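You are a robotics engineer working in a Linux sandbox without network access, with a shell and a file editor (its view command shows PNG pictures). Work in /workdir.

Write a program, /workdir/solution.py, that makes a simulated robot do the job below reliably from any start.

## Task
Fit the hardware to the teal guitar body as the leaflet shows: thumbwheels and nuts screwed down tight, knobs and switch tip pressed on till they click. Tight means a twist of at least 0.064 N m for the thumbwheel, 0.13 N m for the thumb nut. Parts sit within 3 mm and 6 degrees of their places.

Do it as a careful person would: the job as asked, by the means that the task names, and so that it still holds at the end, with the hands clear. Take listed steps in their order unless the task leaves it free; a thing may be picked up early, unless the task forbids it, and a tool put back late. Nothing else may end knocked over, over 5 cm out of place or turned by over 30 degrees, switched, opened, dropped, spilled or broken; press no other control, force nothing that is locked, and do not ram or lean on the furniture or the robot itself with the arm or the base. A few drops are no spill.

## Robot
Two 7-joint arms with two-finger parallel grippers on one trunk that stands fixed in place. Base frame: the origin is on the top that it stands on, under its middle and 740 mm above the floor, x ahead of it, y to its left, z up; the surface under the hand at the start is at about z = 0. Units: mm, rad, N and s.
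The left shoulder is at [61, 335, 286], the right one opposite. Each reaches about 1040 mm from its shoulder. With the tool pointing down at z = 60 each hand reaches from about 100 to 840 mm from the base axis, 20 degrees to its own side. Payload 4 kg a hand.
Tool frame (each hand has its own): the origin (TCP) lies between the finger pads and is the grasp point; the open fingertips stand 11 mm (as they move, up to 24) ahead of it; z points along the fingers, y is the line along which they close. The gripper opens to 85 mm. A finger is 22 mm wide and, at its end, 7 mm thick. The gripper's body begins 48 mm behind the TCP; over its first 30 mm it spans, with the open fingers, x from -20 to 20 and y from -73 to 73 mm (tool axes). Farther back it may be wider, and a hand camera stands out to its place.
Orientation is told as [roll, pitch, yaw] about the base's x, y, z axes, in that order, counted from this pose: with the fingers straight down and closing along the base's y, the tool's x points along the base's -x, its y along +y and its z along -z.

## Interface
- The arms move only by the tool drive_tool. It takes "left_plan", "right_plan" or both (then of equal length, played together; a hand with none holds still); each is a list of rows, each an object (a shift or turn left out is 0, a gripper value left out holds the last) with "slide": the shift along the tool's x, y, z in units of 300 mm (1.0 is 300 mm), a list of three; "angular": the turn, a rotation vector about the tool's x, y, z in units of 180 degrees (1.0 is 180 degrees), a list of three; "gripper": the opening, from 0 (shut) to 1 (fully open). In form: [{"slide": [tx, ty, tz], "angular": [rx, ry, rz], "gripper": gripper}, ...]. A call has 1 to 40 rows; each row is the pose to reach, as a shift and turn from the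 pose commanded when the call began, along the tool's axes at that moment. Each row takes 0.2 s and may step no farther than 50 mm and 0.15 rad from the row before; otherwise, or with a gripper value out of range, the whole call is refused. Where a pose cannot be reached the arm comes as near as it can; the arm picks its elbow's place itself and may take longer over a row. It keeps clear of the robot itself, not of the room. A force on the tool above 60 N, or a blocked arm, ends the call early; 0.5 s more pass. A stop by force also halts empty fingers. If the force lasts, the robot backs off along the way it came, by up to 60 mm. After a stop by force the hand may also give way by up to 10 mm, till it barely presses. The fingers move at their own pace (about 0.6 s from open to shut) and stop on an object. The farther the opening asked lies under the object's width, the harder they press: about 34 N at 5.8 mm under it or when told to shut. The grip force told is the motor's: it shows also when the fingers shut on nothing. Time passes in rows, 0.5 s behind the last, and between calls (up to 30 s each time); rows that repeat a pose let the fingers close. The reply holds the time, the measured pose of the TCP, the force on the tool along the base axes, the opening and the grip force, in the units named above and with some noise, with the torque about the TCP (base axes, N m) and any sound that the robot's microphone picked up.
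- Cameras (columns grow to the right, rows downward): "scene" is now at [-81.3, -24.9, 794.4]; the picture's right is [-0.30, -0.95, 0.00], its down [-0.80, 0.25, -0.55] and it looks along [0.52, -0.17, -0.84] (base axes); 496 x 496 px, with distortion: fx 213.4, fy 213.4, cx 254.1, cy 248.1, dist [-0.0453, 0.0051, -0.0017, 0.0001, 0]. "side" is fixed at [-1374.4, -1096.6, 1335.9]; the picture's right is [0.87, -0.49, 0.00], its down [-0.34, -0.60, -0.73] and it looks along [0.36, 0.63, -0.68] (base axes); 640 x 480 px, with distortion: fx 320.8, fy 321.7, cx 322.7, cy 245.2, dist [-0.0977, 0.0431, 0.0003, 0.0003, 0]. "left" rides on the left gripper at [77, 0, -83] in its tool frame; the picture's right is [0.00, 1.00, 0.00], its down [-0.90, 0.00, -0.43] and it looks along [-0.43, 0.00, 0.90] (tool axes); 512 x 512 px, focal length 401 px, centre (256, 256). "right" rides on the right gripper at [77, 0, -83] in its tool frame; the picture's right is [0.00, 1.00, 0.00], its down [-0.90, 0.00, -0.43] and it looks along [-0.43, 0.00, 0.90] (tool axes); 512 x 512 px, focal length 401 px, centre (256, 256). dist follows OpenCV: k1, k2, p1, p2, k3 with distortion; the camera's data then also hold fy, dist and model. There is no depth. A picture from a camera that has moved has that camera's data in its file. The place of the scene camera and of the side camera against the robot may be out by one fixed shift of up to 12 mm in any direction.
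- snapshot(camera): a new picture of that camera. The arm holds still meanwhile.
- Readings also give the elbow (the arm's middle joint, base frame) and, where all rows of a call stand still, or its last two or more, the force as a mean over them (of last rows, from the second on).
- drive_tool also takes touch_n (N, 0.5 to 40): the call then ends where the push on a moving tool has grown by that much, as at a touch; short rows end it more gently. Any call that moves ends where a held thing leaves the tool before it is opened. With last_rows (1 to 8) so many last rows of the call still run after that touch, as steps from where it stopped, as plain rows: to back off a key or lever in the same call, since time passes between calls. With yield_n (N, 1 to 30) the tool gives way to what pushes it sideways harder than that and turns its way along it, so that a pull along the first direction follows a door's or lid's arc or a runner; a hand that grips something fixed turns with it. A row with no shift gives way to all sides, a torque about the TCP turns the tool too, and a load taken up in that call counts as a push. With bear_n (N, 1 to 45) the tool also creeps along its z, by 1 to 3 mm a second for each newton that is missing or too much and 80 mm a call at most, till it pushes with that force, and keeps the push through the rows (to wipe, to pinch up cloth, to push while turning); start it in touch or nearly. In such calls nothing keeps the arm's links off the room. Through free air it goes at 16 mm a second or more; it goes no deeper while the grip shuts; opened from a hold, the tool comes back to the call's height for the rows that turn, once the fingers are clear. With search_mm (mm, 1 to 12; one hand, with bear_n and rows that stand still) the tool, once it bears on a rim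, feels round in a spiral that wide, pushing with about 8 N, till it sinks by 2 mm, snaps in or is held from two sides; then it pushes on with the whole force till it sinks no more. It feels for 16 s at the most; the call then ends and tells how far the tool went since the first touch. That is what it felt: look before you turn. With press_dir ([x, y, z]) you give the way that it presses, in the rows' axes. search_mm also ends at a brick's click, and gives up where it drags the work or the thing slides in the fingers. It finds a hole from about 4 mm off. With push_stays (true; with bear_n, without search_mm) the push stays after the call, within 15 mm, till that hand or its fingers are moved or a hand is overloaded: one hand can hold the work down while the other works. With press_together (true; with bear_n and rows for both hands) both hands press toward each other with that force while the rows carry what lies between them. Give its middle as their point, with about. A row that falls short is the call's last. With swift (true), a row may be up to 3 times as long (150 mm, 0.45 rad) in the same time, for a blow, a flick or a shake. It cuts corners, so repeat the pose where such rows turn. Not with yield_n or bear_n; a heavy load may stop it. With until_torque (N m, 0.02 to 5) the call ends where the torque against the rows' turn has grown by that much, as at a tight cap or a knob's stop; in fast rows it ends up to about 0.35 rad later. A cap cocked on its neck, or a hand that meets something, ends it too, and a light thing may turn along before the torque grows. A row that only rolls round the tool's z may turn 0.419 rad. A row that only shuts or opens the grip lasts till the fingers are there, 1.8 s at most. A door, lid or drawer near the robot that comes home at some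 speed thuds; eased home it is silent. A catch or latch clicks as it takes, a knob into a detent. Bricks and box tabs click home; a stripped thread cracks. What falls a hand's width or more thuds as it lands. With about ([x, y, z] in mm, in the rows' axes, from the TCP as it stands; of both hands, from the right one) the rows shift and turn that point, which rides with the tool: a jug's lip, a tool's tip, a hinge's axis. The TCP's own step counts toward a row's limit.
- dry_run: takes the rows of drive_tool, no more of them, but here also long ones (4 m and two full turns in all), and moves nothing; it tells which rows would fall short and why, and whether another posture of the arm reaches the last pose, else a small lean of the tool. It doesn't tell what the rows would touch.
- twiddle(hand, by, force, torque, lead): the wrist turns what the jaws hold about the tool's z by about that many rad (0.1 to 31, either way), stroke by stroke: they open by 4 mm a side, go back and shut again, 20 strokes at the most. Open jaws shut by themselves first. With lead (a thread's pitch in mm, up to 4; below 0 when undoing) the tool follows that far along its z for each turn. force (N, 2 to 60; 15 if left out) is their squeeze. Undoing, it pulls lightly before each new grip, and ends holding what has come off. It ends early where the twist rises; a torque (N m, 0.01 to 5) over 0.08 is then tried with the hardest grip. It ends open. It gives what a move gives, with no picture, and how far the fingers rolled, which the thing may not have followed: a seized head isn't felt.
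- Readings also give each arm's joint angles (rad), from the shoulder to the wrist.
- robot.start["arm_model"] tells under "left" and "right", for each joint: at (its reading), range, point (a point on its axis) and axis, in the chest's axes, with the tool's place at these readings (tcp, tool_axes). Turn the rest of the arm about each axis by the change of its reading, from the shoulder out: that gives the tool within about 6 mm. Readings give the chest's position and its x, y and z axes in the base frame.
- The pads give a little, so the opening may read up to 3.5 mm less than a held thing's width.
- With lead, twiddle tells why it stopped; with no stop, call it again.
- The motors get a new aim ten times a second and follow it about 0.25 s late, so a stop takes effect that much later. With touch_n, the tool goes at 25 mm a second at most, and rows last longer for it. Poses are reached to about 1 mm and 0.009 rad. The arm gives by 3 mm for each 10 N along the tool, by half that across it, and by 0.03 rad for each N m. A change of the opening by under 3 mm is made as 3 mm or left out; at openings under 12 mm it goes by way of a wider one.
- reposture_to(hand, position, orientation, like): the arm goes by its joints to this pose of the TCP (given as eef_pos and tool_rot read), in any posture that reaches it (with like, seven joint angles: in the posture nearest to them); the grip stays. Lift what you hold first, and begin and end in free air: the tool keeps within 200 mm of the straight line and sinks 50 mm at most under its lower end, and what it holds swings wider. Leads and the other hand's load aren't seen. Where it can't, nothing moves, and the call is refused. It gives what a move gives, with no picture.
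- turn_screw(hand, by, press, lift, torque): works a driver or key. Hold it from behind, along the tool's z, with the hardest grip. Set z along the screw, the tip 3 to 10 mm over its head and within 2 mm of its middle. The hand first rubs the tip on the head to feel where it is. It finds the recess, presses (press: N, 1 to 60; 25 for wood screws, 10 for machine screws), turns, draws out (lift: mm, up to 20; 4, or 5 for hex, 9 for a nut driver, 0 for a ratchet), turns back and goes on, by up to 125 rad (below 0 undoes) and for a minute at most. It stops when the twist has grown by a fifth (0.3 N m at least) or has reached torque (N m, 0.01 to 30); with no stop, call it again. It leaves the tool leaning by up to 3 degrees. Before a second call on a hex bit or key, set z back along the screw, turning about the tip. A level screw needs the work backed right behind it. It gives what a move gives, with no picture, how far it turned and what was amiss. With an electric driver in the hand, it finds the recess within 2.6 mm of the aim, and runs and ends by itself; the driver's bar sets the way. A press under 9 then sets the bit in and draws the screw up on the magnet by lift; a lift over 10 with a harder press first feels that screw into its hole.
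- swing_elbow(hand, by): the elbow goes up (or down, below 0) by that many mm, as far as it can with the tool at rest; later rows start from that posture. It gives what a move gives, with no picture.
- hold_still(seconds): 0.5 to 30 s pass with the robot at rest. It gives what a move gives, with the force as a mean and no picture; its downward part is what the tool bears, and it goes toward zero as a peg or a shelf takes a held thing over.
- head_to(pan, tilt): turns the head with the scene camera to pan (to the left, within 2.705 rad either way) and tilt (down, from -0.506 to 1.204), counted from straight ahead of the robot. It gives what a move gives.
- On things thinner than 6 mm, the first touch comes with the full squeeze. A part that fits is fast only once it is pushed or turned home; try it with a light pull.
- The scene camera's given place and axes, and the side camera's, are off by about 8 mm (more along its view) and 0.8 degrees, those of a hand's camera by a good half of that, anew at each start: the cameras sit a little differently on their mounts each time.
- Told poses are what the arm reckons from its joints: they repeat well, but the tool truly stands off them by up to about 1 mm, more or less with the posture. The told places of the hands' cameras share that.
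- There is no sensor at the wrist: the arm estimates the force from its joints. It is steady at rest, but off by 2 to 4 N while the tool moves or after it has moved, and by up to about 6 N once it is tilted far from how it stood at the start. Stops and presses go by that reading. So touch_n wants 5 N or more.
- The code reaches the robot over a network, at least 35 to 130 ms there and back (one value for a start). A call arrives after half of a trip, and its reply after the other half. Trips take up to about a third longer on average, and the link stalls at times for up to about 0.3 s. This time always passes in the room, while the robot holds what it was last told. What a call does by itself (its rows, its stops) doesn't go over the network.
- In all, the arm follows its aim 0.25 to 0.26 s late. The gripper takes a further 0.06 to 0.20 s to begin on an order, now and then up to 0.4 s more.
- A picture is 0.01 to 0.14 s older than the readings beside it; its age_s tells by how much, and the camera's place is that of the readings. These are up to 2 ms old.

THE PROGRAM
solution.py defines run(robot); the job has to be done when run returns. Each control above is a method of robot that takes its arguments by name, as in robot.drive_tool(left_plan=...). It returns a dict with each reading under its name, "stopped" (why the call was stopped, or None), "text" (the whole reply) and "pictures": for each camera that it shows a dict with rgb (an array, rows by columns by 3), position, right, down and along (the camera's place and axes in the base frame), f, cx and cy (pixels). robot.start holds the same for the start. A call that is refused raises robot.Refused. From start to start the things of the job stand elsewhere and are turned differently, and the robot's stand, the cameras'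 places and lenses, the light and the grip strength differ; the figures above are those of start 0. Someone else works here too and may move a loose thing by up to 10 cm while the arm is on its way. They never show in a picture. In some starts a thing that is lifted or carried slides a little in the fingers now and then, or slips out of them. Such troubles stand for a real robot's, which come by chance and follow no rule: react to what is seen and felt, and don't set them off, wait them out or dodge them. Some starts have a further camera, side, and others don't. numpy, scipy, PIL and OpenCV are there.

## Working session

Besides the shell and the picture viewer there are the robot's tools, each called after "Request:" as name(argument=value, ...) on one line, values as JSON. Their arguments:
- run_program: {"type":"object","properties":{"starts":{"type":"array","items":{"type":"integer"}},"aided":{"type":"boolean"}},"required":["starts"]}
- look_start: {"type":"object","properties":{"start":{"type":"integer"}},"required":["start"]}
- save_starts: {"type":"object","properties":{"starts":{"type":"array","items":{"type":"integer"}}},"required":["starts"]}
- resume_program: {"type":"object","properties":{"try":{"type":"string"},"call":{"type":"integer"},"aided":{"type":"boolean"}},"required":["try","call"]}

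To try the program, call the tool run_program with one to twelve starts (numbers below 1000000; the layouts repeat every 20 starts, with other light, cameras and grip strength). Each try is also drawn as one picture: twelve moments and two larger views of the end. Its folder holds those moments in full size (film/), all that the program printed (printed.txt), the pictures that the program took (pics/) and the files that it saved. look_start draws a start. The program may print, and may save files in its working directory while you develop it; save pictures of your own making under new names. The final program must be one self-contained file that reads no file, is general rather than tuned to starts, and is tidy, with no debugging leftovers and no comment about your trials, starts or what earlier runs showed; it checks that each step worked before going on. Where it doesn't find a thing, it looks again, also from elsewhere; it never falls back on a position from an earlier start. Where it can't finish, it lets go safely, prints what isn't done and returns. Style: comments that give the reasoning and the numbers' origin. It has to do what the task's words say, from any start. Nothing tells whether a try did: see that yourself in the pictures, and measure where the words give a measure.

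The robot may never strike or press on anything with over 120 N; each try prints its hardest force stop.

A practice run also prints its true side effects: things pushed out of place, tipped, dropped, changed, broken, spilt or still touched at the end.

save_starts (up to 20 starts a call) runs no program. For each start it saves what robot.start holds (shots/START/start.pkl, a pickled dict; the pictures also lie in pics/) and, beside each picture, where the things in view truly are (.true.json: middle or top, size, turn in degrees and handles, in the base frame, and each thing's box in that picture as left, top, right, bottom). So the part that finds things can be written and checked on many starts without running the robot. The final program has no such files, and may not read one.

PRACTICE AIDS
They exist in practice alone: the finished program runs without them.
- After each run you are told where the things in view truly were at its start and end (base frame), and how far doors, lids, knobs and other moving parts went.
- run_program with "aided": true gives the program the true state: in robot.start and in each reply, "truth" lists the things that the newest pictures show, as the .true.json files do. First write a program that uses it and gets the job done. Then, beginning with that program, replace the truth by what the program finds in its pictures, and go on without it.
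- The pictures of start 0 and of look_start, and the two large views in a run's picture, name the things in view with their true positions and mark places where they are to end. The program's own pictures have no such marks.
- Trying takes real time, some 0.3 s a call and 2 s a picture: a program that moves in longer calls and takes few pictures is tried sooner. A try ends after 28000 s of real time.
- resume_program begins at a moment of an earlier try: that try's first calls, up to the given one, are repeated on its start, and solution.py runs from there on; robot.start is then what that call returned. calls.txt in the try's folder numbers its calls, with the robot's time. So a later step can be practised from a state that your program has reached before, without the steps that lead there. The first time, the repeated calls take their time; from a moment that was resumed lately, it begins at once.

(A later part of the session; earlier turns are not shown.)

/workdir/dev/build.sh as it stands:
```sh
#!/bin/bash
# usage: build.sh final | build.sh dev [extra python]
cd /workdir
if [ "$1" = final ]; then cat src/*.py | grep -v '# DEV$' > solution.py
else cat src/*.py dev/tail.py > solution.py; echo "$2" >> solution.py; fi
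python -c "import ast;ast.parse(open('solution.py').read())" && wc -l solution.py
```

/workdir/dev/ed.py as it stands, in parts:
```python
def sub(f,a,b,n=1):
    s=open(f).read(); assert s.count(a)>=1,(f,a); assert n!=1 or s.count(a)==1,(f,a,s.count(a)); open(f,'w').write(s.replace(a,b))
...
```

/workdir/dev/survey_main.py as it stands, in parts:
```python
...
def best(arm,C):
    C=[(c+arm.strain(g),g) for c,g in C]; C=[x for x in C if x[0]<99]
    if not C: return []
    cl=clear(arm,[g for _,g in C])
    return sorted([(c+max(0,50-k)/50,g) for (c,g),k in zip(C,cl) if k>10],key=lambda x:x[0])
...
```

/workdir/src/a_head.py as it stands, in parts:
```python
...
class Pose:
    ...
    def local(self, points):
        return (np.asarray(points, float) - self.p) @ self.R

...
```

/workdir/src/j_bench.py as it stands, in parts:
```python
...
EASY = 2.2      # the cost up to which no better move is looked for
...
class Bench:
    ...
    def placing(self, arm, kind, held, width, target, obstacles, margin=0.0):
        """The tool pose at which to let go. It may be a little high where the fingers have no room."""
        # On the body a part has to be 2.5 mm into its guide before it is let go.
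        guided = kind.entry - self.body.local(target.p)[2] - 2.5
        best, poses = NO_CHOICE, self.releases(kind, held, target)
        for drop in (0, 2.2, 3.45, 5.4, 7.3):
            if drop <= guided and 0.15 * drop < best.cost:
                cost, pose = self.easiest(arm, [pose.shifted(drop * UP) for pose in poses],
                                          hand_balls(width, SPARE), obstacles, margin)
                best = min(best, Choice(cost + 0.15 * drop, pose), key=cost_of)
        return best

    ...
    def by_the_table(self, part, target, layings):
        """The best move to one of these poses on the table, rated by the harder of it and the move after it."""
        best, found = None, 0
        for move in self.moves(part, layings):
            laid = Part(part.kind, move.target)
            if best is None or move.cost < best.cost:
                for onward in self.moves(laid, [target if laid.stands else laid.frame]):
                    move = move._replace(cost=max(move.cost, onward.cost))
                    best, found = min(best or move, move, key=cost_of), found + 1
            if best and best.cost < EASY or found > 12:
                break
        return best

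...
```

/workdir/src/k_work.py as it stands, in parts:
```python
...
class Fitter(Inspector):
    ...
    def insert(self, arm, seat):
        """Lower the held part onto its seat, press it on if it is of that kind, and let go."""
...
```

```bash
cd /workdir; head -c 29000 src/k_work.py
```

```text
# ---------------------------------------------------------------- measuring from near

HOVER = 22.0    # how far over a thing the hand stops to look


class Inspector(Bench):
    """Measures parts and seats with the camera of the hand that is going to work on them."""

    def hover_over(self, part, pose):
        """pose raised till the fingertips are HOVER above the part."""
        return pose.shifted(UP * (part.prism().top + HOVER - pose.apply([0, 0, tip_reach(0)])[2]))

    def look_twice(self, arm, hover, points, but=None):
        """Two pictures of these points for depth, the second from hover.

        The tool's axes stay as they will be for the work, so that errors of arm and camera cancel."""
        heading = turn_z(math.atan2(hover.R[1, 0], hover.R[0, 0]))
        # Set back by 55 mm the camera is nearly over the thing.
        poses = [hover.shifted(heading @ shift) for shift in (
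            (-55, 0, 5), (-55, 0, 40), (-30, 45, 25), (-30, -45, 25), (0, 45, 40), (0, -45, 40), (45, 0, 40), (0, 0, 70))]
        views = self.look_from(arm, [Choice(k / 2 + 5 * (1 - share), pose) for k, (pose, share)
                                     in enumerate(zip(poses, arm.would_show(poses, points))) if share > 0.4])
        self.go(arm, hover, but)
        return views + [arm.look()]

    def missing(self, part):
        self.parts.remove(part)
        self.phantoms.append(part)
        print(f'The {part.kind.name} is not at {part.middle[:2].round()}; looking for it.')
        self.seek(part.kind, part.middle)

    def refit_loose(self, arm, part, pose):
        """Measure a loose part from over this tool pose. Returns the last picture, or None if it is not there."""
        kind, before, doubts = part.kind, part.pose, self.doubts(part)
        views = self.look_twice(arm, self.hover_over(part, pose), before.apply(kind.corners), part)
        floor = self.room.floor(part.middle)
        match = part.measure(views, kind.edges, 6, span(1.5, 1.5), floor).mean()
        if len(kind.marks) and not part.lies:
            # Glare may hide the marks too, but then their edges still match.
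            marked = any(shows_marks(view, kind, part.frame) for view in views)
            if marked if part.inverted else not marked and match < 0.6:
                part.swap_ends()
                match = part.measure(views, kind.edges, 3, span(1.5, 1.5), floor).mean()
        paint = max(paint_fits(view, part.posture, part.frame) for view in views)
        log('loose', kind.name, 'at', part.middle, 'off', part.pose.p - before.p, round(wrap(part.pose.yaw - before.yaw), 3), 'match', match, 'paint', round(paint, 2))  # DEV
        log_fit(views, kind, part.pose)  # DEV
        if match > 0.5 and part.stands and self.mistaken(part, views):
            return None
        # Good fits match by 0.65 and more. What has been found here a second time is believed more readily.
        if match < (0.35 if doubts else 0.5) or paint < 0.3 * (match < 0.7 or not doubts):
            part.pose = before
            self.missing(part)
            return None
        if kind in PRESSED_ON and not part.lies:
            if all(part.shows_hole(view, 0 if part.inverted else kind.height) for view in views) != part.inverted:
                part.swap_ends()
        return views[-1]

    def mistaken(self, part, views):
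        """Whether it has the colours of the kind with the same outline, which glare hides from afar."""
        def paint(kind):
            return np.mean([paint_fits(view, kind.standing, part.frame) for view in views])

        twin = first(kind for kind in LEAFLET_ORDER if kind is not part.kind and kind.radius == part.kind.radius)
        if twin is None or paint(twin) < paint(part.kind) + 0.3 or not self.free_seats(twin):
            return False
        log('mistaken', part.kind.name, paint(part.kind), paint(twin))  # DEV
        # If that makes one too many of that kind, the others are in doubt and will be looked for anew.
        if sum(other.kind is twin for other in self.parts) == len(twin.seats):
            self.parts = [other for other in self.parts if other.kind is not twin or other.seat is not None]
        part.kind = twin
        self.ground(part)
        return True

    def tell_ends(self, part):
        """Look at one end of a lying part to see whether that is the one with the hole, if a hand gets there."""
        kind, obstacles = part.kind, self.obstacles(part)
        poses = [self.hover_over(part, part.frame @ Pose(R=tool_axes(heading + skew, lean)) @ Pose(-UP * 24))
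                 for heading in (0, math.pi) for skew in (0, -0.3, 0.3, -0.55, 0.55) for lean in (-0.25, 0)]
        part.ends_tried = True
        arm, pose = self.handiest(poses, hand_balls(2 * kind.radius, 30), obstacles)
        arm.grip(2 * kind.radius + 30)
        view = self.refit_loose(arm, part, pose)
        if view is not None:
            facing_top = part.pose.local(view.camera.p)[2] > 0
            if part.shows_hole(view, kind.height * facing_top) == facing_top:
                part.swap_ends()
            part.ends_known = True
            self.ground(part)

    def refit_held(self, arm, view):
        """Measure how the part sits in the fingers: it may have slid or turned between the pads."""
        kind, tool = arm.load.kind, view.tool
        pads = tool @ Pose(UP * (tip_reach(arm.width) - 4))
        own = pads.inverse() @ tool @ arm.held
        normal = unit(np.cross(tool.R[:, 1], pads.p - view.camera.p))
        axes = np.column_stack([normal, tool.R[:, 1], np.cross(normal, tool.R[:, 1])])
        # One picture does not tell how far away the part is, so that is left out of the fit.
        skew = 0.01 * bool(kind.period)
        fits = []
        for pitch, play in (((0,), 0.002), (span(0.44, 0.04), 0.03)):
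            spread = [1, 0.6, 0.02, skew, play, skew]
            pose, _ = locate([view], kind.edges.moved(own), pads, spread, axes, x=span(8), pitch=pitch)
            # The grip is known to 0.35 mm. What the part is off by more, it has slid downwards.
            off = (pose.p - pads.p) @ normal
            way = 0.35 ** 2 * normal + max(0, 4 * off ** 2 - 0.35 ** 2) * normal[2] * UP
            pose = pose.shifted(off * (way / (way @ normal) - normal))
            fits.append(locate([view], kind.edges.moved(own), pose, spread, axes))
        log('held', kind.name, *[x for pose, match in fits for x in (pads.local(pose.p), Rotation.from_matrix(pads.R.T @ pose.R).as_rotvec(degrees=True), match, '|')])  # DEV
        (straight_on, plain_match), (turned, match) = fits
        arm.held = gripped(tool, Part(kind, (turned if match[0] > plain_match[0] + 0.1 else straight_on) @ own))
        log_fit([view], kind, tool @ arm.held)  # DEV

    def landmarks(self, views):
        """The edges of the body and of the fitted parts that these pictures can show."""
        fitted = [part for part in self.parts if part.seat is not None]
        shapes = [(None, LANDMARKS.moved(self.body))] + [(part, part.kind.proud.moved(part.pose)) for part in fitted]
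        kept = []
        for owner, edges in shapes:
            rays = np.array([unit(view.camera.p - edges.points) for view in views])
            points = edges.points + rays * np.array([0, 3, 7, 12, 18, 26])[:, None, None, None]
            shown = np.any([view.shows(view.project(edges.points)) for view in views], 0)
            for part in fitted:
                if part is not owner:
                    shown &= part.prism().gaps(points, 0.01).min((0, 1)) > 0
            kept.append(edges[shown])
        return join(kept)

    def refit_body(self, views, seat, kind, poses, least=0.45):
        """Measure the body's pose at a seat, past a part of this kind with these poses in the pictures.

        Returns whether it is about where it was."""
        views = [copy.copy(view) for view in views]
        for view, pose in zip(views, poses):
            view.usable = view.usable.copy()
            for corners in kind.blocks:
                view.hide(pose.apply(corners), 4)
        at = self.body @ seat
        edges = self.landmarks(views).moved(at.inverse())
        found, match = locate(views, edges, at, [1, 1, 1, 0, 0, 0.01], x=span(4), y=span(4), z=span(1), yaw=span(0.01, 0.01))
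        log('body', 'off', found.p - at.p, round(np.degrees(wrap(found.yaw - at.yaw)), 2), 'match', match, 'points', len(edges.points))  # DEV
        if match.max() >= least:
            self.set_body(found @ seat.inverse())
        return match.max() >= least

    def regain_body(self, arm):
        """Find the body from above, and then its fittings. Returns whether it has been moved."""
        before, views = self.body, self.refind_body(arm)
        views += self.look_from(arm, [Choice(abs(lean - 0.3), aimed(self.body.p, heading, lean, 260))
                                      for heading in np.arange(12) * math.pi / 6 for lean in (0, 0.3, 0.6)])
        if views:
            edges = self.landmarks(views).moved(self.body.inverse())
            found, match = locate(views, edges, self.body, [1, 1, 1, 0, 0, 0.01],
                                  x=span(9, 1.5), y=span(9, 1.5), yaw=span(0.06, 0.012))
            log('regained', found.p - before.p, np.degrees(found.yaw - before.yaw), match)  # DEV
            self.set_body(found)
        distance, angle = before.gap(self.body)
        return distance > 3 or angle > 0.02

    def home_for(self, part, seat):
        """Of the poses on the seat that look alike, the one that is nearest to the part's."""
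        return min((self.body @ seat @ alike for alike in part.kind.alike), key=lambda pose: pose.gap(part.pose)[1])

    def examine(self, arm, hover, part, seat):
        """Measure where a part is on its seat, and count it as fitted if all is right."""
        kind = part.kind
        views = self.look_twice(arm, hover, part.pose.apply(kind.corners), part)
        if not self.refit_body(views, seat, kind, [part.pose] * 2) and self.regain_body(arm):
            raise Trouble('the body has been moved')
        part.pose = home = self.home_for(part, seat)
        match = part.measure(views, kind.proud, 2, np.arange(-2, kind.entry - seat.p[2] + 2), home.p[2] - 1)
        off, angle = home.local(part.pose.p), home.gap(part.pose)[1]
        log('seat', kind.name, 'off', off, 'angle', round(np.degrees(angle), 1), 'match', match)  # DEV
        log_fit(views, kind, part.pose)  # DEV
        if match.mean() < 0.4:
            self.missing(part)
        # Of the 3 mm and 6 degrees allowed, 0.6 mm and 2 degrees are left for the measurement's own error.
        elif np.linalg.norm(off * [1, 1, off[2] > 0]) < 2.4 and angle < 0.07:
            if part.fast or kind not in (*THREADS, *PRESSED_ON):
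                part.home, part.seat = seat, self.body.inverse() @ part.pose


# ---------------------------------------------------------------- the work

STAND_OFF = 150.0   # how far back one hand waits before it takes a part from the other


def corner_first(entry, held):
    """Tool poses that hook a pickup into its cavity, from the pose at which it is level with the rim.

    It has 0.6 mm of play a side, and caught on the rim it turns in the fingers and wedges. Tilted, one
    corner enters with 2 mm to spare; laid against the cavity's corner it then levels out inside."""
    level = entry @ held
    # The corner that is away from the hand, so that the tilt stands the hand up.
    x, y, _ = np.where(entry.R[:, 2] @ level.R > 0, 1, -1)
    corner = Pose((19 * x, 35 * y, 0))
    return [level @ corner @ Pose((out * x, out * y, z), turn(tilt * np.array([-0.065 * y, 0.11 * x, 0])))
            @ corner.inverse() @ held.inverse()
            for tilt, out, z in ((1, -1.5, 3), (1, -1.5, -2.5), (1, 1.3, -2.5), (0.5, 1.3, -2.5), (0, 1.3, -2.5), (0, 0, -4))]


class Fitter(Inspector):
    """Picks, places, screws and presses, and looks whether each has worked."""

    # ---- taking and putting down

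    def take(self, move):
        """Returns whether the hand now holds the part."""
        arm, part = move.arm, move.part
        planned, posture = part.frame, part.posture
        arm.grip(move.width + SPARE)
        if self.refit_loose(arm, part, move.pick) is None:
            return False
        pick = part.frame @ planned.inverse() @ move.pick
        if pick.gap(move.pick)[0] > 4 or part.posture is not posture:
            self.ground(part)
            return False
        with self.attempt(arm, pick):
            if not arm.can_follow(straight(arm.aim, pick)):
                raise OutOfReach(f'the {arm.name} arm does not get down to the {part.kind.name}')
            above = self.hover_over(part, pick).p[2] - HOVER - pick.p[2]
            arm.approach(pick, (above + 11, above + 3))
            unloaded = arm.lift
            short = arm.feel(pick, step=3)
            log('down', round(short, 2), arm.pose.p - pick.p, 'lift', arm.lift)  # DEV
            if short > 2:
                raise Trouble(f'the fingers met something {short:.0f} mm above the grip on the {part.kind.name}')
            arm.grip(move.width + 4)
            low = pick.apply(hand_balls(move.width)[:, :3])[:, 2].min() - part.frame.p[2]
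            if part.kind.rest and low > 0:
                # A thin part that lies flat is held only by fingertips that slide along the ground.
                arm.feel(pick.shifted(UP * (part.kind.low - low)), step=1)
                log('floor', arm.pose.p - pick.p, arm.lift - unloaded)  # DEV
                arm.ease(unloaded)
            self.shut(arm, part, move.width, pick)
        arm.slide(arm.aim.shifted(UP * 36))
        return True

    @staticmethod
    def shut(arm, part, width, pick):
        arm.grip(0)
        arm.settle()
        log('shut', round(arm.width, 1), 'of', width, 'moved', arm.pose.p - pick.p, 'lift', arm.lift)  # DEV
        # The pads give, so the opening reads up to 3.5 mm less than the width.
        if not -4.5 < arm.width - width < 2:
            raise Trouble(f'the fingers shut to {arm.width:.0f} mm on a {part.kind.name} of {width:.0f} mm')
        # The pads bring the part to their middle; the other two ways it stays as the hand met it.
        arm.load, arm.across, arm.holding = part, width, arm.width
        arm.held = gripped(pick, part).shifted(arm.pose.local(pick.p) * [1, 0, 1])

    def let_go(self, arm):
        """Open the fingers and go straight up, clear of the part."""
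        part, arm.load = arm.load, None
        part.pose, part.ends_tried, part.tries = arm.pose @ arm.held, False, 0
        arm.grip(arm.across + SPARE)
        arm.slide(self.hover_over(part, arm.aim))

    def put_down(self, arm, target):
        """Stand or lay what the hand holds on the table."""
        part = arm.load
        _, pose = self.placing(arm, part.kind, arm.held, arm.across, target, self.obstacles())
        if pose is None:
            raise Trouble(f'there is no room to put the {part.kind.name} down')
        release = pose @ arm.held
        self.go(arm, pose.shifted(UP * 40))
        self.refit_held(arm, arm.look())
        pose = release @ arm.held.inverse()
        arm.approach(pose, (18, 6))
        unloaded = arm.lift
        short = arm.feel(pose.shifted(-UP * 1.2))
        log('put down', round(short, 2), arm.lift - unloaded)  # DEV
        arm.ease(unloaded)
        self.let_go(arm)
        part.pose = Pose(part.pose.p, release.R).shifted(UP * (self.room.floor(part.middle) - part.frame.p[2]))

    def set_aside(self, arm):
        """Put what the hand holds down wherever there is room, upright if the grip allows."""
        kind, spots = arm.load.kind, self.free_spots(arm.load, (arm.pose.p + arm.shoulder) / 2)
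        for posture, spot, k in itertools.product((kind.standing, kind.lying, kind.inverted), spots, range(4)):
            if arm.load is not None:
                with contextlib.suppress(Trouble):
                    self.put_down(arm, upright(spot, k * QUARTER) @ posture.offset)
                arm.check_load()

    def meeting(self, giver):
        """Where the held part can be passed on: the giver's pose, and the other hand's grip from the part's top."""
        taker, held, mine = self.other(giver), giver.held, hand_balls(giver.width, SPARE)

        def cost(grip):
            theirs = hand_balls(grip.width, SPARE)
            between = (held @ grip.tool).apply(theirs[:, :3])[:, None] - mine[:, :3]
            return grip.cost - min((np.linalg.norm(between, axis=-1) - theirs[:, 3:] - mine[:, 3]).min(), 20) / 5

        grip = min(grips(Part(giver.load.kind, Pose()), True), key=cost)
        steps = np.arange(16) * math.pi / 8
        turns = [turn_z(yaw) @ turn_y(tilt) @ tool_axes(roll) for yaw in steps for tilt in steps[1:5] for roll in steps]
        options = []
        for place, axes in itertools.product(((420, 0, 200), (450, 130, 330), (450, -130, 330)), turns):
            pose = Pose(place, axes)
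            stops = [(arm, tool @ Pose(-UP * back)) for back in (0, STAND_OFF)
                     for arm, tool in ((giver, pose), (taker, pose @ held @ grip.tool))]
            # Neither hand points upwards or reaches across from the other's side.
            if all(stop.R[2, 2] < 0.2 and arm.side * stop.R[1, 2] < 0.05 for arm, stop in stops):
                strain = sum(arm.strain(stop) for arm, stop in stops)
                options += [(strain + place[2] / 100 + self.bad_luck(giver, pose), pose, stops)] * (strain < math.inf)
        obstacles = self.obstacles()
        for _, pose, stops in sorted(options, key=lambda option: option[0]):
            if all(self.clearance(arm, [stop], mine, obstacles, 10)[0] > 0 for arm, stop in stops):
                return pose, grip
        raise Trouble(f'there is no room to turn the {giver.load.kind.name} over')

    def hand_over(self, giver):
        """Turn a long part the right way up: the other hand takes it from its top and puts it down."""
        part, taker = giver.load, self.other(giver)
        pose, grip = self.meeting(giver)
        self.go(giver, pose)
        self.refit_held(giver, giver.look())
        part.pose = giver.pose @ giver.held
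        pick = part.pose @ grip.tool
        taker.grip(grip.width + SPARE)
        with self.attempt(giver, pose):
            self.travel(taker, pick @ Pose(-UP * STAND_OFF))
            try:
                taker.slide(pick @ Pose(-UP * 35))
                taker.settle()
                taker.feel(pick, step=3)
                log('met', taker.pose.local(pick.p), np.degrees(taker.pose.gap(pick)[1]), taker.read('contact_force'))  # DEV
                if taker.pose.gap(pick)[0] > 2.5:
                    raise Trouble(f'the {taker.name} hand does not get round the {part.kind.name}')
                self.shut(taker, part, grip.width, pick)
                giver.load = None
            finally:
                # Whichever hand does not have the part backs out.
                leaving = giver if taker.load is part else taker
                leaving.grip(max(leaving.width, grip.width) + SPARE)
                leaving.slide(leaving.aim @ Pose(-UP * STAND_OFF))
        self.set_aside(taker)

    # ---- fitting

    def line_up(self, arm, seat):
        """Bring the held part over its seat and measure both. Returns the tool pose at which to let go."""
        kind, least = arm.load.kind, 0.45
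        for _ in range(4):
            _, pose = self.placing(arm, kind, arm.held, arm.across, self.body @ seat, self.obstacles())
            if pose is None:
                raise Trouble(f'the {kind.name} cannot be brought to its seat in this grip')
            release = self.body.inverse() @ pose @ arm.held
            hover = pose.shifted(UP * (max(kind.entry, 8) + HOVER - release.p[2]))
            views = self.look_twice(arm, hover, (self.body @ seat).apply(kind.corners))
            self.refit_held(arm, views[-1])
            if not self.refit_body(views, seat, kind, [view.tool @ arm.held for view in views], least):
                # If it is where it was after all, the pictures are merely poor.
                least = 0.45 if self.regain_body(arm) else 0.2
                continue
            goal = self.body @ release @ arm.held.inverse()
            distance, angle = goal.gap(pose)
            if distance < 5 and angle < 0.08:
                return goal
        raise Trouble(f'the {kind.name} and its seat are not seen clearly enough')

    def insert(self, arm, seat):
        """Lower the held part onto its seat, press it on if it is of that kind, and let go."""
        part, kind = arm.load, arm.load.kind
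        goal = self.line_up(arm, seat)

        def depth(pose):
            return kind.entry - self.body.local((pose @ arm.held).p)[2]

        entry, full = goal.shifted(UP * depth(goal)), kind.entry - seat.p[2]
        # A threaded part stops where its thread begins, and one that is pressed on 2 mm before its click.
        wanted = min(depth(goal), full - THREADS.get(kind, 2 * (kind in PRESSED_ON))) - 1.2
        arm.approach(entry, (16, 11, 7, 3.5))
        unloaded, arm.heard_click = arm.lift, False
        log('above', arm.pose.p - entry.p, np.degrees(arm.pose.gap(goal)[1]), 'depth wanted', wanted)  # DEV
        lead_in = corner_first(entry, arm.held) if kind in PICKUPS else []
        arm.feel(*lead_in, goal.shifted(-UP * 1.2))
        log('lowered', arm.pose.p - entry.p, np.degrees(arm.pose.gap(goal)[1]), 'depth', depth(arm.pose), 'force', arm.read('contact_force'), 'lift', arm.lift - unloaded)  # DEV
        if depth(arm.pose) < wanted:
            arm.slide(Pose(arm.aim.p, goal.R))
            arm.push(10, search_mm=6 if self.bad_luck(arm, goal) else 4)
            log('searched', arm.pose.p - entry.p, 'depth', depth(arm.pose), 'force', arm.read('contact_force'))  # DEV
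        if depth(arm.pose) < min(wanted, 6):
            self.failures.append((arm, goal))
            arm.ease(unloaded)
            arm.slide(arm.aim.shifted(UP * HOVER))
            raise Trouble(f'the {kind.name} does not go onto its seat')
        # The pads hold about 27 N along the fingers; off its shaft, so much would turn the part over.
        for force in (19, 26):
            if kind in PRESSED_ON and not arm.heard_click and (force < 20 or depth(arm.pose) > wanted):
                arm.push(force)
                log('pressed', force, 'depth', depth(arm.pose), arm.heard_click)  # DEV
        part.fast = kind in PRESSED_ON and arm.heard_click
        arm.ease(unloaded)
        log('eased', 'depth', depth(arm.pose), 'lift', arm.lift - unloaded)  # DEV
        self.let_go(arm)
        self.examine(arm, arm.aim, part, seat)

    def started(self, kind, seat):
        """The part that is on this seat's guide and only needs screwing or pressing home, if any."""
        for part in self.parts:
            # What does not go home in two tries is taken off again, unless it is screwed fast.
            if part.kind is kind and part.seat is None and (part.tries < 2 or part.fast and kind in THREADS):
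                home = self.home_for(part, seat)
                (x, y, z), angle = home.local(part.pose.p), home.gap(part.pose)[1]
                if math.hypot(x, y) < 2.5 + kind.radius / 30 and z < kind.entry - seat.p[2] - 1 and angle < 0.25:
                    return part
        return None

    def come_over(self, part, seat, poses, width):
        """Bring a hand over a started part and look again. Returns the arm and the best of these poses."""
        before = part.pose.p
        try:
            arm, pose = self.handiest(poses, hand_balls(width, SPARE), self.obstacles(part))
        except OutOfReach:
            part.tries += 1
            raise
        arm.grip(2 * part.kind.radius + SPARE)
        self.examine(arm, self.hover_over(part, pose), part, seat)
        return arm, pose.shifted(part.pose.p - before)

    def tighten(self, part, seat):
        kind, hold = part.kind, holds(part.kind)[0]
        poses = [upright(part.pose.p) @ alike @ tool_for(hold, 0, -PAD_HALF) for alike in kind.alike]
        arm, pose = self.come_over(part, seat, poses, hold.width)
        if self.started(kind, seat) is not part:
            return
        part.tries += 1
        pose.p[:2] = self.body.apply(seat.p)[:2]
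        way = max(0, self.body.local(part.pose.p)[2] - seat.p[2])
        arm.approach(pose, (kind.height + 14, kind.height + 7, kind.height + 2))
        if arm.feel(pose, step=3) > 2:
            raise Trouble(f'the fingers do not get round the {kind.name}')
        turns, stopped = 0.0, None
        for _ in range(14):
            # One turn a call. The arm does not follow steps as fine as the thread, so it is set down in between.
            before, stopped = stopped, arm.call('twiddle', hand=arm.name, by=2 * math.pi, lead=PITCH, force=25,
                                                torque=TORQUES[kind])
            rolled = float(re.search(r'fingers rolled: *(-?[\d.]+)', arm.reply['text']).group(1))
            turns += rolled / (2 * math.pi)
            arm.settle()
            log('twiddled', rolled, stopped, 'off', arm.pose.p - pose.p, 'way', way, 'width', arm.width, 'F', arm.read('contact_force'))  # DEV
            # A single stop may be a mere snag; tight is what stops again without turning on.
            if before and stopped and rolled < 0.3:
                part.fast = 'torque' in stopped
                break
            axes = turn_z(arm.pose.yaw - pose.yaw) @ pose.R
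            arm.slide(Pose(pose.p - UP * min(turns * PITCH, way), axes))
        arm.grip(2 * kind.radius + SPARE)
        arm.slide(self.hover_over(part, arm.aim))
        self.examine(arm, self.hover_over(part, pose), part, seat)

    def press_home(self, part, seat):
        """Press with the shut fingertips: hard on a part that has not clicked, lightly on one that hangs."""
        kind, clicks = part.kind, part.kind in PRESSED_ON
        spots = part.pose.apply(lifted(kind.outline * (0 if clicks else 0.85), kind.height))
        spots = spots[np.argsort(-spots[:, 2])[:1 if clicks else 2]]
        poses = [tool_for(Hold(0, heading, 0, *spot), lean, 0 if lean else -PAD_HALF) for spot in spots
                 for heading in np.arange(12) * math.pi / 6 for lean in (0, 0.15, 0.3)]
        arm, pose = self.come_over(part, seat, poses, 0)
        if self.started(kind, seat) is not part:
            return
        part.tries += 1
        arm.grip(0)
        arm.approach(pose, (12, 4))
        unloaded = arm.lift
        arm.feel(pose.shifted(-UP * 6))
        arm.push(36 if clicks else 8)
        log('pressed home', arm.pose.p - pose.p, arm.heard_click)  # DEV
        arm.ease(unloaded)
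        arm.slide(self.hover_over(part, arm.aim))
        # Having borne more than any push fit needs, it is judged by its height alone.
        part.fast = clicks
        arm.grip(2 * kind.radius + SPARE)
        self.examine(arm, arm.aim, part, seat)

    # ---- the job

    def step_towards(self, kind, seat):
        """Do the next thing that brings a part of this kind nearer to being fitted."""
        for arm in self.arms:
            if arm.load is not None:
                return self.insert(arm, seat)
        part = self.started(kind, seat)
        if part is not None:
            return (self.tighten if kind in THREADS else self.press_home)(part, seat)
        loose = [part for part in self.parts if part.kind is kind and part.seat is None]
        if not loose:
            return self.seek(kind)
        # One that lies on the body may be in the way of the other.
        loose = [part for part in loose if part.middle[2] > BODY_TOP - 10] or loose
        for part in loose:
            if part.lies and kind in PRESSED_ON and not part.ends_known and not part.ends_tried:
                return self.tell_ends(part)
        moves = [move for move in (self.next_move(part, seat) for part in loose) if move]
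        if not moves:
            # Either more pictures open a way, or it is no such part and is looked for anew.
            self.look_round(loose[0])
            if self.next_move(loose[0], seat) is None:
                self.missing(loose[0])
            raise Trouble(f'no hand had room to take a {kind.name}')
        target = self.body @ seat
        move = min(moves, key=cost_of)
        log('move', kind.name, move.arm.name, 'cost', round(move.cost, 2), 'w', move.width, 'lean', round(math.asin(move.pick.R[2, 0]), 2), 'from', move.part.middle, 'to', move.target.p)  # DEV
        if not self.take(move):
            return None
        if move.target.gap(target)[0] < 1:
            return self.insert(move.arm, seat)
        if move.part.needs_both_hands:
            return self.hand_over(move.arm)
        return self.put_down(move.arm, move.target)

    def recover(self, arm, regrip):
        """After trouble: look for what has fallen, and get an empty hand up out of whatever it is in."""
        arm.settle()
        part = arm.load
        if arm.lost_load:
            arm.load, part.pose = None, arm.
```

```bash
cd /workdir; tail -c +29001 src/k_work.py; cat dev/tail.py; cat dev/sim2.py
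```

```text
pose @ arm.held
            self.parts.remove(part)
            arm.slide(arm.aim.shifted(UP * 30 * (arm.aim.p[2] < 130)))
            self.seek(part.kind, part.middle)
        elif part is not None and (regrip or not part.stands):
            self.set_aside(arm)
        elif part is None and not arm.parked and arm.aim.p[2] < 130:
            arm.grip(arm.width + SPARE)
            arm.slide(arm.aim.shifted(UP * 40))

    def fit(self, kind, seat):
        troubles = 0
        for _ in range(36):
            if seat not in self.free_seats(kind):
                return
            log_step(self, kind, seat)  # DEV
            try:
                self.step_towards(kind, seat)
            except Trouble as trouble:
                log('TROUBLE', trouble)  # DEV
                troubles += 1
                if troubles > 11:
                    raise
                print(f'Trying again: {trouble}.')
                for arm in self.arms:
                    with contextlib.suppress(Trouble):
                        self.recover(arm, troubles % 2 == 0)
        raise Trouble(f'the {kind.name} does not end up fitted')

    def finish(self):
        """Put down whatever is still held, take the hands away and tell what is not done."""
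        for arm in self.arms:
            with contextlib.suppress(Trouble):
                if arm.load is not None:
                    self.set_aside(arm)
            if arm.lost_load:
                arm.load = None
        for arm in self.arms * 2:
            with contextlib.suppress(Trouble):
                self.park(arm)
        undone = [kind.name for kind in LEAFLET_ORDER for _ in self.free_seats(kind)]
        print('Not done: ' + ', '.join(undone) + '.' if undone else 'All parts are fitted.')


def run(robot):
    fitter = Fitter(robot)
    try:
        fitter.survey()
        for kind in LEAFLET_ORDER:
            for seat in kind.seats:
                fitter.fit(kind, seat)
    except Trouble as trouble:
        print(f'Stopped: {trouble}.')
    finally:
        fitter.finish()


import pickle, time, traceback
np.set_printoptions(suppress=True, linewidth=220, precision=2)
cv2.setNumThreads(1)
class Cut(BaseException): pass
_CUT = []; _LOG = []; _T = [0.0]; _N = [0]; _VIEWS = []; _FITS = []
def log(*a):
    if not _LOG: _LOG.append(open('log.txt', 'w'))
    print(f'{_T[0]:6.0f} #{_N[0]}', *[round(float(x), 2) if isinstance(x, (float, np.floating)) else x for x in a], file=_LOG[0], flush=True)
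def log_call(arm, control, args):
    r = arm.reply; _T[0] = r['time']
    if _T[0] > globals().get('CUT', 4800) and not _CUT: _CUT.append(1); raise Cut('time is up')
    extra = [l for l in r['text'].split('\n') if l and not re.match(r'(time|left_|right_|chest|head pan|stops so far|(left|right) joints allow)', l)]
    if r['stopped'] or extra: log('      ', control, {k: v for k, v in args.items() if not k.endswith('plan')}, '->', r['stopped'], '|', ' / '.join(extra)[:260])
def log_view(arm, view):
    _N[0] += 1
    _VIEWS.append(dict(n=_N[0], arm=arm.name, jpg=cv2.imencode('.png', view.rgb.astype(np.uint8))[1] if False else None, told=(view.told.p, view.told.R), focal=view.focal, centre=view.centre, mount=arm.mount, grey=arm.grey, tool=(view.tool.p, view.tool.R), w=arm.width, t=_T[0],
        load=arm.load and arm.load.kind.name, held=arm.load and (arm.held.p, arm.held.R)))
    view.n = _N[0]
    with open('views.pkl', 'ab') as f: pickle.dump(_VIEWS[-1], f)
def log_fit(views, edges, pose):
    with open('fits.pkl', 'ab') as f: pickle.dump(([v.n for v in views], pose.p, pose.R, edges.name), f)
def log_state(b):
    pickle.dump(dict(body=(b.body.p, b.body.R), parts=[(p.kind.name, p.pose.p, p.pose.R) for p in b.parts], heights=b.room.heights, mat=b.room.mat, mounts=[a.mount for a in b.arms], greys=[a.grey for a in b.arms]), open('state.pkl', 'wb'))
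def log_step(b, kind, seat):
    log('---', kind.name, seat.p)
    P = lambda p: p and (p.p, p.R)
    part = lambda p: dict(kind=p.kind.name, pose=P(p.pose), ends_known=p.ends_known, fast=p.fast, tries=p.tries, seat=P(p.seat), home=p.home and p.kind.seats.index(p.home))
    with open('steps.pkl', 'ab') as f: pickle.dump(dict(n=_N[0], t=_T[0], kind=kind.name, seat=kind.seats.index(seat), body=P(b.body), parts=[part(p) for p in b.parts], phantoms=[part(p) for p in b.phantoms],
        failures=[(b.arms.index(a), P(p)) for a, p in b.failures], plank=[(p.polygon, p.top) for p in b.plank], overviews=[v.n for v in b.overviews],
        arms=[dict(reply={k: v for k, v in a.reply.items() if k != 'pictures'}, aim=P(a.aim), parked=a.parked, load=a.load and b.parts.index(a.load), held=P(a.held), holding=a.holding) for a in b.arms]), f)
def run(robot):
    fitter = Fitter(robot)
    try:
        fitter.survey()
        gave = 0
        for kind in globals().get('only', lambda f: LEAFLET_ORDER)(fitter):
            for seat in kind.seats:
                try:
                    if gave < 3: fitter.fit(kind, seat)
                except Exception as trouble:
                    gave += 1
                    print('gave up', trouble); log('GAVE UP', traceback.format_exc()); fitter.finish()
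    except (Exception, Cut) as trouble: print('Stopped', trouble); log('STOP', traceback.format_exc())
    try: fitter.finish()
    except Exception: log(traceback.format_exc()); print(traceback.format_exc()[-400:])
    import resource; log('END cpu', time.process_time(), 'MB', resource.getrusage(0).ru_maxrss // 1024)

def drill(f, kind, how, rng):
    """Dev only: let a part fall, or mislead the program about which way up it is; then let it stand the part up again."""
    seat = kind.seats[0]
    log('=== drill', kind.name, how)
    for _ in range(4):
        loose = [p for p in f.parts if p.kind is kind and p.seat is None]
        move = f.next_move(loose[0], seat)
        if how == 'lie':
            loose[0].swap_ends(); move = f.next_move(loose[0], seat); marks, kind.marks = kind.marks, np.zeros((0, 2)); edges = kind.edges
            kind.edges = edges + edges.moved(kind.inverted.offset)[len(solid(kind.outline, 0, kind.height).points):]
            try: ok = f.take(move)
            finally:
                kind.marks, kind.edges = marks, edges
                if not move.arm.load: loose[0].swap_ends()
        else: ok = f.take(move)
        if ok: break
    arm = move.arm
    if how == 'lie': f.hand_over(arm)
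    else:
        spots = f.free_spots(arm.load, arm.pose.p)[:8] if how != 'body' else [f.body.apply([rng.uniform(-120, 100), rng.uniform(-70, 70), 0]) for _ in range(8)]
        poses = [Pose(s + UP * rng.uniform(90, 130), tool_axes(rng.uniform(0, 6.28), rng.uniform(-.3, .6)) @ turn([rng.choice([-1, 1]) * rng.uniform(.7, 1.5), 0, 0])) for s in spots for _ in range(40)]
        poses = [p for p in poses if arm.strain(p) < 1 and f.clearance(arm, [p], arm.hand(), f.obstacles() + f.idle_arm(arm), 15)[0] > 0]
        for p in poses:
            with contextlib.suppress(Trouble):
                f.go(arm, p); break
        arm.grip(arm.width + 25); arm.grip(0); arm.settle(); log('dropped at', arm.pose.p)
        f.recover(arm, False)
    done = []
    def insert(arm, seat):
        part = arm.load; f.set_aside(arm); log('drill done', kind.name, part.middle); print('drill done', kind.name, part.middle.round()); part.home = seat; done.append(part)
    def next_move(part, seat):
        return Fitter.next_move(f, part, seat)
    f.insert = insert
    keep = [p for p in f.parts if p.kind is kind and any(np.linalg.norm(o.middle - p.middle[:2]) < 3 for o in f.origins)]
    for p in keep: p.seat = f.body.inverse() @ p.pose
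    try: f.fit(kind, seat)
    finally:
        del f.insert
        for p in done: p.home = None
        for p in keep: p.seat = None

def drills(f, plans):
    key = int(abs(f.robot.start['left_eef_pos'][0]) * 10 + abs(f.robot.start['right_eef_pos'][1]) * 1000)
    rng = np.random.default_rng(key)
    for kind, how in plans:
        try: drill(f, kind, how, rng)
        except Exception as trouble:
            print('drill failed', kind.name, trouble); log('DRILL FAILED', traceback.format_exc()); f.finish()
    return []
"""Offline: parts that have fallen near where they were picked."""
import sys; sys.path.insert(0,'/workdir/dev')
from sim import *
def job(L):
    rng=np.random.default_rng(L+int(os.environ.get('SEED',0)))
    b=from_survey(Run(LAY[L])); setup(); fake(b,3); out=''; t0=time.process_time()
    b.plank=[]; ps=b.parts; b.parts=[]; b.origins=[]; b.adopt([(1,p) for p in ps],0); OUT.clear(); n=0
    for kind in LEAFLET_ORDER:
        for seat in kind.seats:
            t=time.process_time(); loose=[p for p in b.parts if p.kind is kind and p.seat is None]
            if not loose: continue
            p=loose[0]; post=kind.postures[rng.integers(len(kind.postures))]
            if len(kind.postures)>1 and post is kind.standing: post=kind.postures[-1]
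            for _ in range(200):
                at=p.middle+rng.uniform(0,1)**2*(b.body.p-p.middle)+rng.normal(0,30,3)
                on=b.things()[0].gaps(at[None]*[1,1,0],1.)[0]<0
                pose=upright([*at[:2],b.body.p[2] if on else b.room.floor(at)],rng.uniform(0,6.28))@post.offset
                pts=np.vstack([pose.apply(kind.corners*s+UP*kind.height*(1-s)/2) for s in (1,.5,0)]); pts[:,2]=pts[:,2].min()+.5
                if min(o.gaps(pts,.01).min() for o in b.things(p)+ROBOT_FEET+[b.room])>0 and (b.things()[0].gaps(pts*[1,1,0],.01)<0).all()==on: break
            p.pose=pose; others=loose[1:]
            for o in others: o.tries=9
            b.next_move=lambda part,seat,p=p:Fitter.next_move(b,part,seat) if part is p else None
            try: b.fit(kind,seat); res=''
            except (Trouble,Stop) as e: res=' FAILED %s'%e
            s=summary()+res; t=time.process_time()-t; n+=1
            if seat in b.free_seats(kind):
                p.pose=b.body@seat; p.home=p.seat=seat
                for a in b.arms: a.load=None; set_pose(a,a.parking())
            if res or '[' in s or t>30: out+='\n    %s %s %s local %s:%s (%.0fs)'%(kind.name,['stands','lies','inv'][[kind.standing,kind.lying,kind.inverted].index(post)],pose.p.round(),b.body.local(pose.p).round(),s[-150:],t)
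    return 'L%d cpu %.0f n %d'%(L,time.process_time()-t0,n)+out
if __name__=='__main__':
    from multiprocessing import Pool
    for r in Pool(2,maxtasksperchild=1).imap(job,[int(a) for a in sys.argv[1:]] or sorted(LAY)): print(r,flush=True)
```

```bash
cd /workdir; cat dev/sim.py; cat dev/lay.json; ls runs | tr '\n' ' '; df -h /workdir | tail -1; free -m
```

```text
"""Offline job: planning and travel only."""
import sys; sys.path.insert(0,'/workdir/dev')
import rv, ds
from rv import *
LAY={0:'017_start20',1:'017_start21',2:'016_start22',3:'017_start23',5:'017_start25',6:'017_start26',7:'016_start27',9:'016_start29',10:'017_start30',11:'016_start31',12:'017_start32',13:'017_start33',14:'016_start34',15:'017_start35',16:'017_start36',17:'017_start37',19:'017_start39'}
if os.path.exists('/workdir/dev/lay.json'): LAY.update({int(k):v for k,v in json.load(open('/workdir/dev/lay.json')).items()})
OUT=[]
def logger(*a): OUT.append(' '.join(str(round(float(x),2)) if isinstance(x,(float,np.floating)) else str(x) for x in a))
class Dummy:
    def __init__(s,arm): s.tool=arm.pose; s.camera=arm.pose@HAND_CAMERA
def fake(b,strict=8):
    b.truth={}
    for a in b.arms:
        def can_follow(rows,a=a):
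            o=b.other(a); g=b.clearance(a,rows,a.hand(),o.rods(o.pose,o.read('elbow'))[:2]+COLUMNS[:1]*(a.name=='right')+COLUMNS[1:]*(a.name=='left'))
            if g[-1]<strict: logger('REFUSED goal',g[-1]); raise OutOfReach('goal')
            if g.min()<min(strict,g[0]-.5): logger('refused way',g.min()); return False
            return True
        def drive(rows,opening=None,a=a,**o):
            if opening==0 and getattr(b,'expect',None): opening=b.expect-1
            set_pose(a,rows[-1],opening if opening is None else min(opening,85)); a.rows=getattr(a,'rows',0)+len(rows)
            if 'bear_n' in o: a.heard_click=True
        def call(control,a=a,**k): a.reply['text']='fingers rolled: 0'; return 'torque'
        a.can_follow=can_follow; a.drive=drive; a.call=call; a.look=lambda a=a:Dummy(a); a.reply[a.name+'_contact_force']=[0,0,0]
    def shut(arm,part,width,pick): b.expect=width; Fitter.shut(arm,part,width,pick); b.expect=None
    def refit_loose(arm,part,pose): return b.look_twice(arm,b.hover_over(part,pose),part.pose.apply(part.kind.corners),part)[-1]
    def tell_ends(part): 
        part.shows_hole=lambda v,z:z==0; Fitter.tell_ends(b,part)
    def look_round(part): raise Stop('no move')
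    b.shut=shut; b.refit_loose=refit_loose; b.refit_held=lambda *a:None; b.refit_body=lambda *a:True; b.tell_ends=tell_ends; b.look_round=look_round
    return b
class Stop(Exception): pass
def setup():
    ds.log=logger; Part.measure=lambda *a:np.ones(2); ds.log_fit=lambda *a:None; ds.print=lambda *a:None
def summary():
    s=''
    for l in OUT:
        w=l.split()
        if w[0]=='move':
            i=w.index('cost'); s+=' %s%s%s'%(w[i-1][0],w[i+1][:3],'/%s'%w[i+5] if float(w[i+5]) else '')
        elif w[0]=='TROUBLE': s+=' [%s]'%l[8:60]
        elif 'by way of' in l: s+=' via'
        elif 'no view' in l: s+=' nv'
        elif w[0] in('REFUSED','refused'): s+=w[0][0]
    OUT.clear(); return s
def job(L):
    b=from_survey(Run(LAY[L])); setup(); fake(b); out=''; t0=time.process_time()
    b.plank=[]; ps=b.parts; b.parts=[]; b.origins=[]; b.adopt([(1,p) for p in ps],0); OUT.clear()
    for kind in LEAFLET_ORDER:
        for seat in kind.seats:
            t=time.process_time()
            if not [p for p in b.parts if p.kind is kind and p.seat is None]: res=' absent'
            else:
                try: b.fit(kind,seat); res=''
                except (Trouble,Stop) as e: res=' FAILED %s'%e
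            s=summary()+res; t=time.process_time()-t
            if seat in b.free_seats(kind):
                p=first(p for p in b.parts if p.kind is kind and p.seat is None) or Part(kind,None)
                if p.pose is None: b.parts.append(p)
                else: s+=str(p.middle.round())
                p.pose=b.body@seat; p.home=p.seat=seat
                for a in b.arms: a.load=None; set_pose(a,a.parking())
            if (len(s)>11 and kind is not TIP) or len(s)>34 or t>20 or s[2:5]>'2.6': out+='\n    %s:%s (%.0fs)'%(kind.name,s,t)
    return 'L%d cpu %.0f rows %d'%(L,time.process_time()-t0,sum(a.rows for a in b.arms))+out
if __name__=='__main__':
    from multiprocessing import Pool
    for r in Pool(2,maxtasksperchild=1).imap(job,[int(a) for a in sys.argv[1:]] or sorted(LAY)): print(r,flush=True)
002_start0 003_start0 004_start0 005_start0 006_start0 007_start0 008_start0 009_start10 009_start12 009_start17 009_start7 010_start0 010_start1 010_start10 010_start11 010_start2 010_start3 010_start4 010_start5 010_start6 010_start7 010_start8 010_start9 011_start10 011_start12 011_start13 011_start14 011_start15 011_start16 011_start17 011_start18 011_start19 011_start8 012_start13 012_start2 012_start5 012_start8 012_start9 013_start5 014_start10 014_start13 014_start17 014_start19 014_start5 014_start8 015_start13 015_start19 015_start2 015_start8 016_start20 016_start21 016_start22 016_start27 016_start29 016_start30 016_start31 016_start32 016_start33 016_start34 016_start37 016_start39 017_start20 017_start21 017_start23 017_start25 017_start26 017_start30 017_start32 017_start33 017_start35 017_start36 017_start37 017_start39 018_start0 018_start1 018_start2 018_start3 018_start4 018_start5 018_start6 018_start8 /dev/vda        252G  5.1G   77G   7% /
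               total        used        free      shared  buff/cache   available
Mem:            3984         354        3376          13         492        3630
Swap:              0           0           0cat: dev/lay.json: No such file or directory
```

```bash
cd /workdir; (timeout 500 python dev/sim2.py 3 > /tmp/s3.txt 2>&1 &) ; timeout 500 python dev/sim2.py 7 > /tmp/s7.txt 2>&1; sleep 20; cat /tmp/s3.txt /tmp/s7.txt
```

```text
L3 cpu 405 n 19
    thumbwheel lies [490. 221.  12.] local [-208.  141.  -34.]: r5.3/0.6 r3.5/0.96 r1.0 (52s)
    thumbwheel lies [392. 424.  12.] local [-411.   43.  -34.]: l5.0/0.15 r3.8/0.96 r1.0 (50s)
    spacer lies [398. 165.  53.] local [-152.   49.    8.]: l6.5 r4.3/1.08 r1.1 (100s)
    spacer lies [253. 417.  10.] local [-405.  -96.  -35.]: l5.9/-0.3 r3.9/1.08 r1.1 (54s)
    thumb nut lies [551. 350.  10.] local [-337.  201.  -36.]: l4.8/0.15 r3.6/0.84 r0.8 (32s)
    bridge pickup inv [322.   8.  67.] local [  5. -27.  22.]: FAILED no move (1s)
L7 cpu 400 n 19
    thumbwheel lies [550. -67.  10.] local [-320.  204.  -30.]: r5.1 l4.0/1.08 r1.7/-0.15 (75s)
    thumbwheel lies [ 466. -136.   12.] local [-251.  120.  -28.]: l5.7/-0.45 l4.2/0.96 r1.3 (91s)
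    spacer lies [337. -67.  10.] local [-320.   -9.  -29.]: r5.0/-0.15 l3.9/1.08 l1.2 (68s)
    spacer lies [ 403. -271.   47.] local [-117.   56.    8.]: l4.7 l3.6/1.08 r1.4 (70s)
    bridge pickup lies [ 396. -791.   21.] local [403.  48. -18.]: r0.1 via via [the left arm has no free way to [241.  27. 242.]] [the bridge pickup cannot be brought to its seat in t] l0.3 r1.6/-0.15 (2s)
```

```bash
cd /workdir; python - <<'E'
import sys; sys.path.insert(0,'dev')
from ed import *
import inspect; print(inspect.getsource(sub))
E
```

```text
def sub(f,a,b,n=1):
    s=open(f).read(); assert s.count(a)>=1,(f,a); assert n!=1 or s.count(a)==1,(f,a,s.count(a)); open(f,'w').write(s.replace(a,b))
```

```bash
cd /workdir; python - <<'E'
import sys; sys.path.insert(0,'dev')
from ed import *
sub('src/j_bench.py',"guided = kind.entry - self.body.local(target.p)[2] - 2.5","guided = max(0, kind.entry - self.body.local(target.p)[2] - 2.5)")
sub('src/j_bench.py',"""            if best and best.cost < EASY or found > 12:
                break""","""            # The more have been tried, the less is to be hoped for from the rest.
            if best and best.cost < EASY + 0.3 * max(0, found - 4):
                break""")
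E
(timeout 500 python dev/sim2.py 3 > /tmp/s3.txt 2>&1 &) ; timeout 500 python dev/sim.py 2 10 14 19 > /tmp/s7.txt 2>&1; sleep 20; cat /tmp/s3.txt /tmp/s7.txt
```

```text
L2 cpu 19 rows 3064
    bridge: l5.7/-0.6 l1.3/-0.3 (3s)
    pickup ring: l2.9 (1s)
    switch tip: l3.7 r2.7/1.08 r1.5 (6s)
L10 cpu 55 rows 2738
    thumb nut: r6.2/-0.45 nvR [goal] r7.7/-0.45 nvR [goal] l8.6/-0.6 (15s)
    pickguard: r4.4 r3.4/-0.3 (13s)
    switch tip: r4.3 r3.3/1.08 r1.3 (14s)
L14 cpu 46 rows 2917
    thumbwheel: l3.9/-0.3 (5s)
    pickguard: r5.3/-0.15 r4.3/-0.6 (17s)
    switch tip: l3.9/-0.45 l2.8/1.08 r1.6 (7s)
L19 cpu 24 rows 2932
    bridge: l4.1/-0.6 l0.2 (4s)
    bridge pickup: l3.0/-0.6 (1s)
    switch tip: l4.6 r2.9/1.08 l1.6 (8s)
```

```bash
cd /workdir; sleep 100; cat /tmp/s3.txt; pkill -f sim2.py; dev/build.sh dev "CUT=5400"
```

```text
2507 solution.py
```

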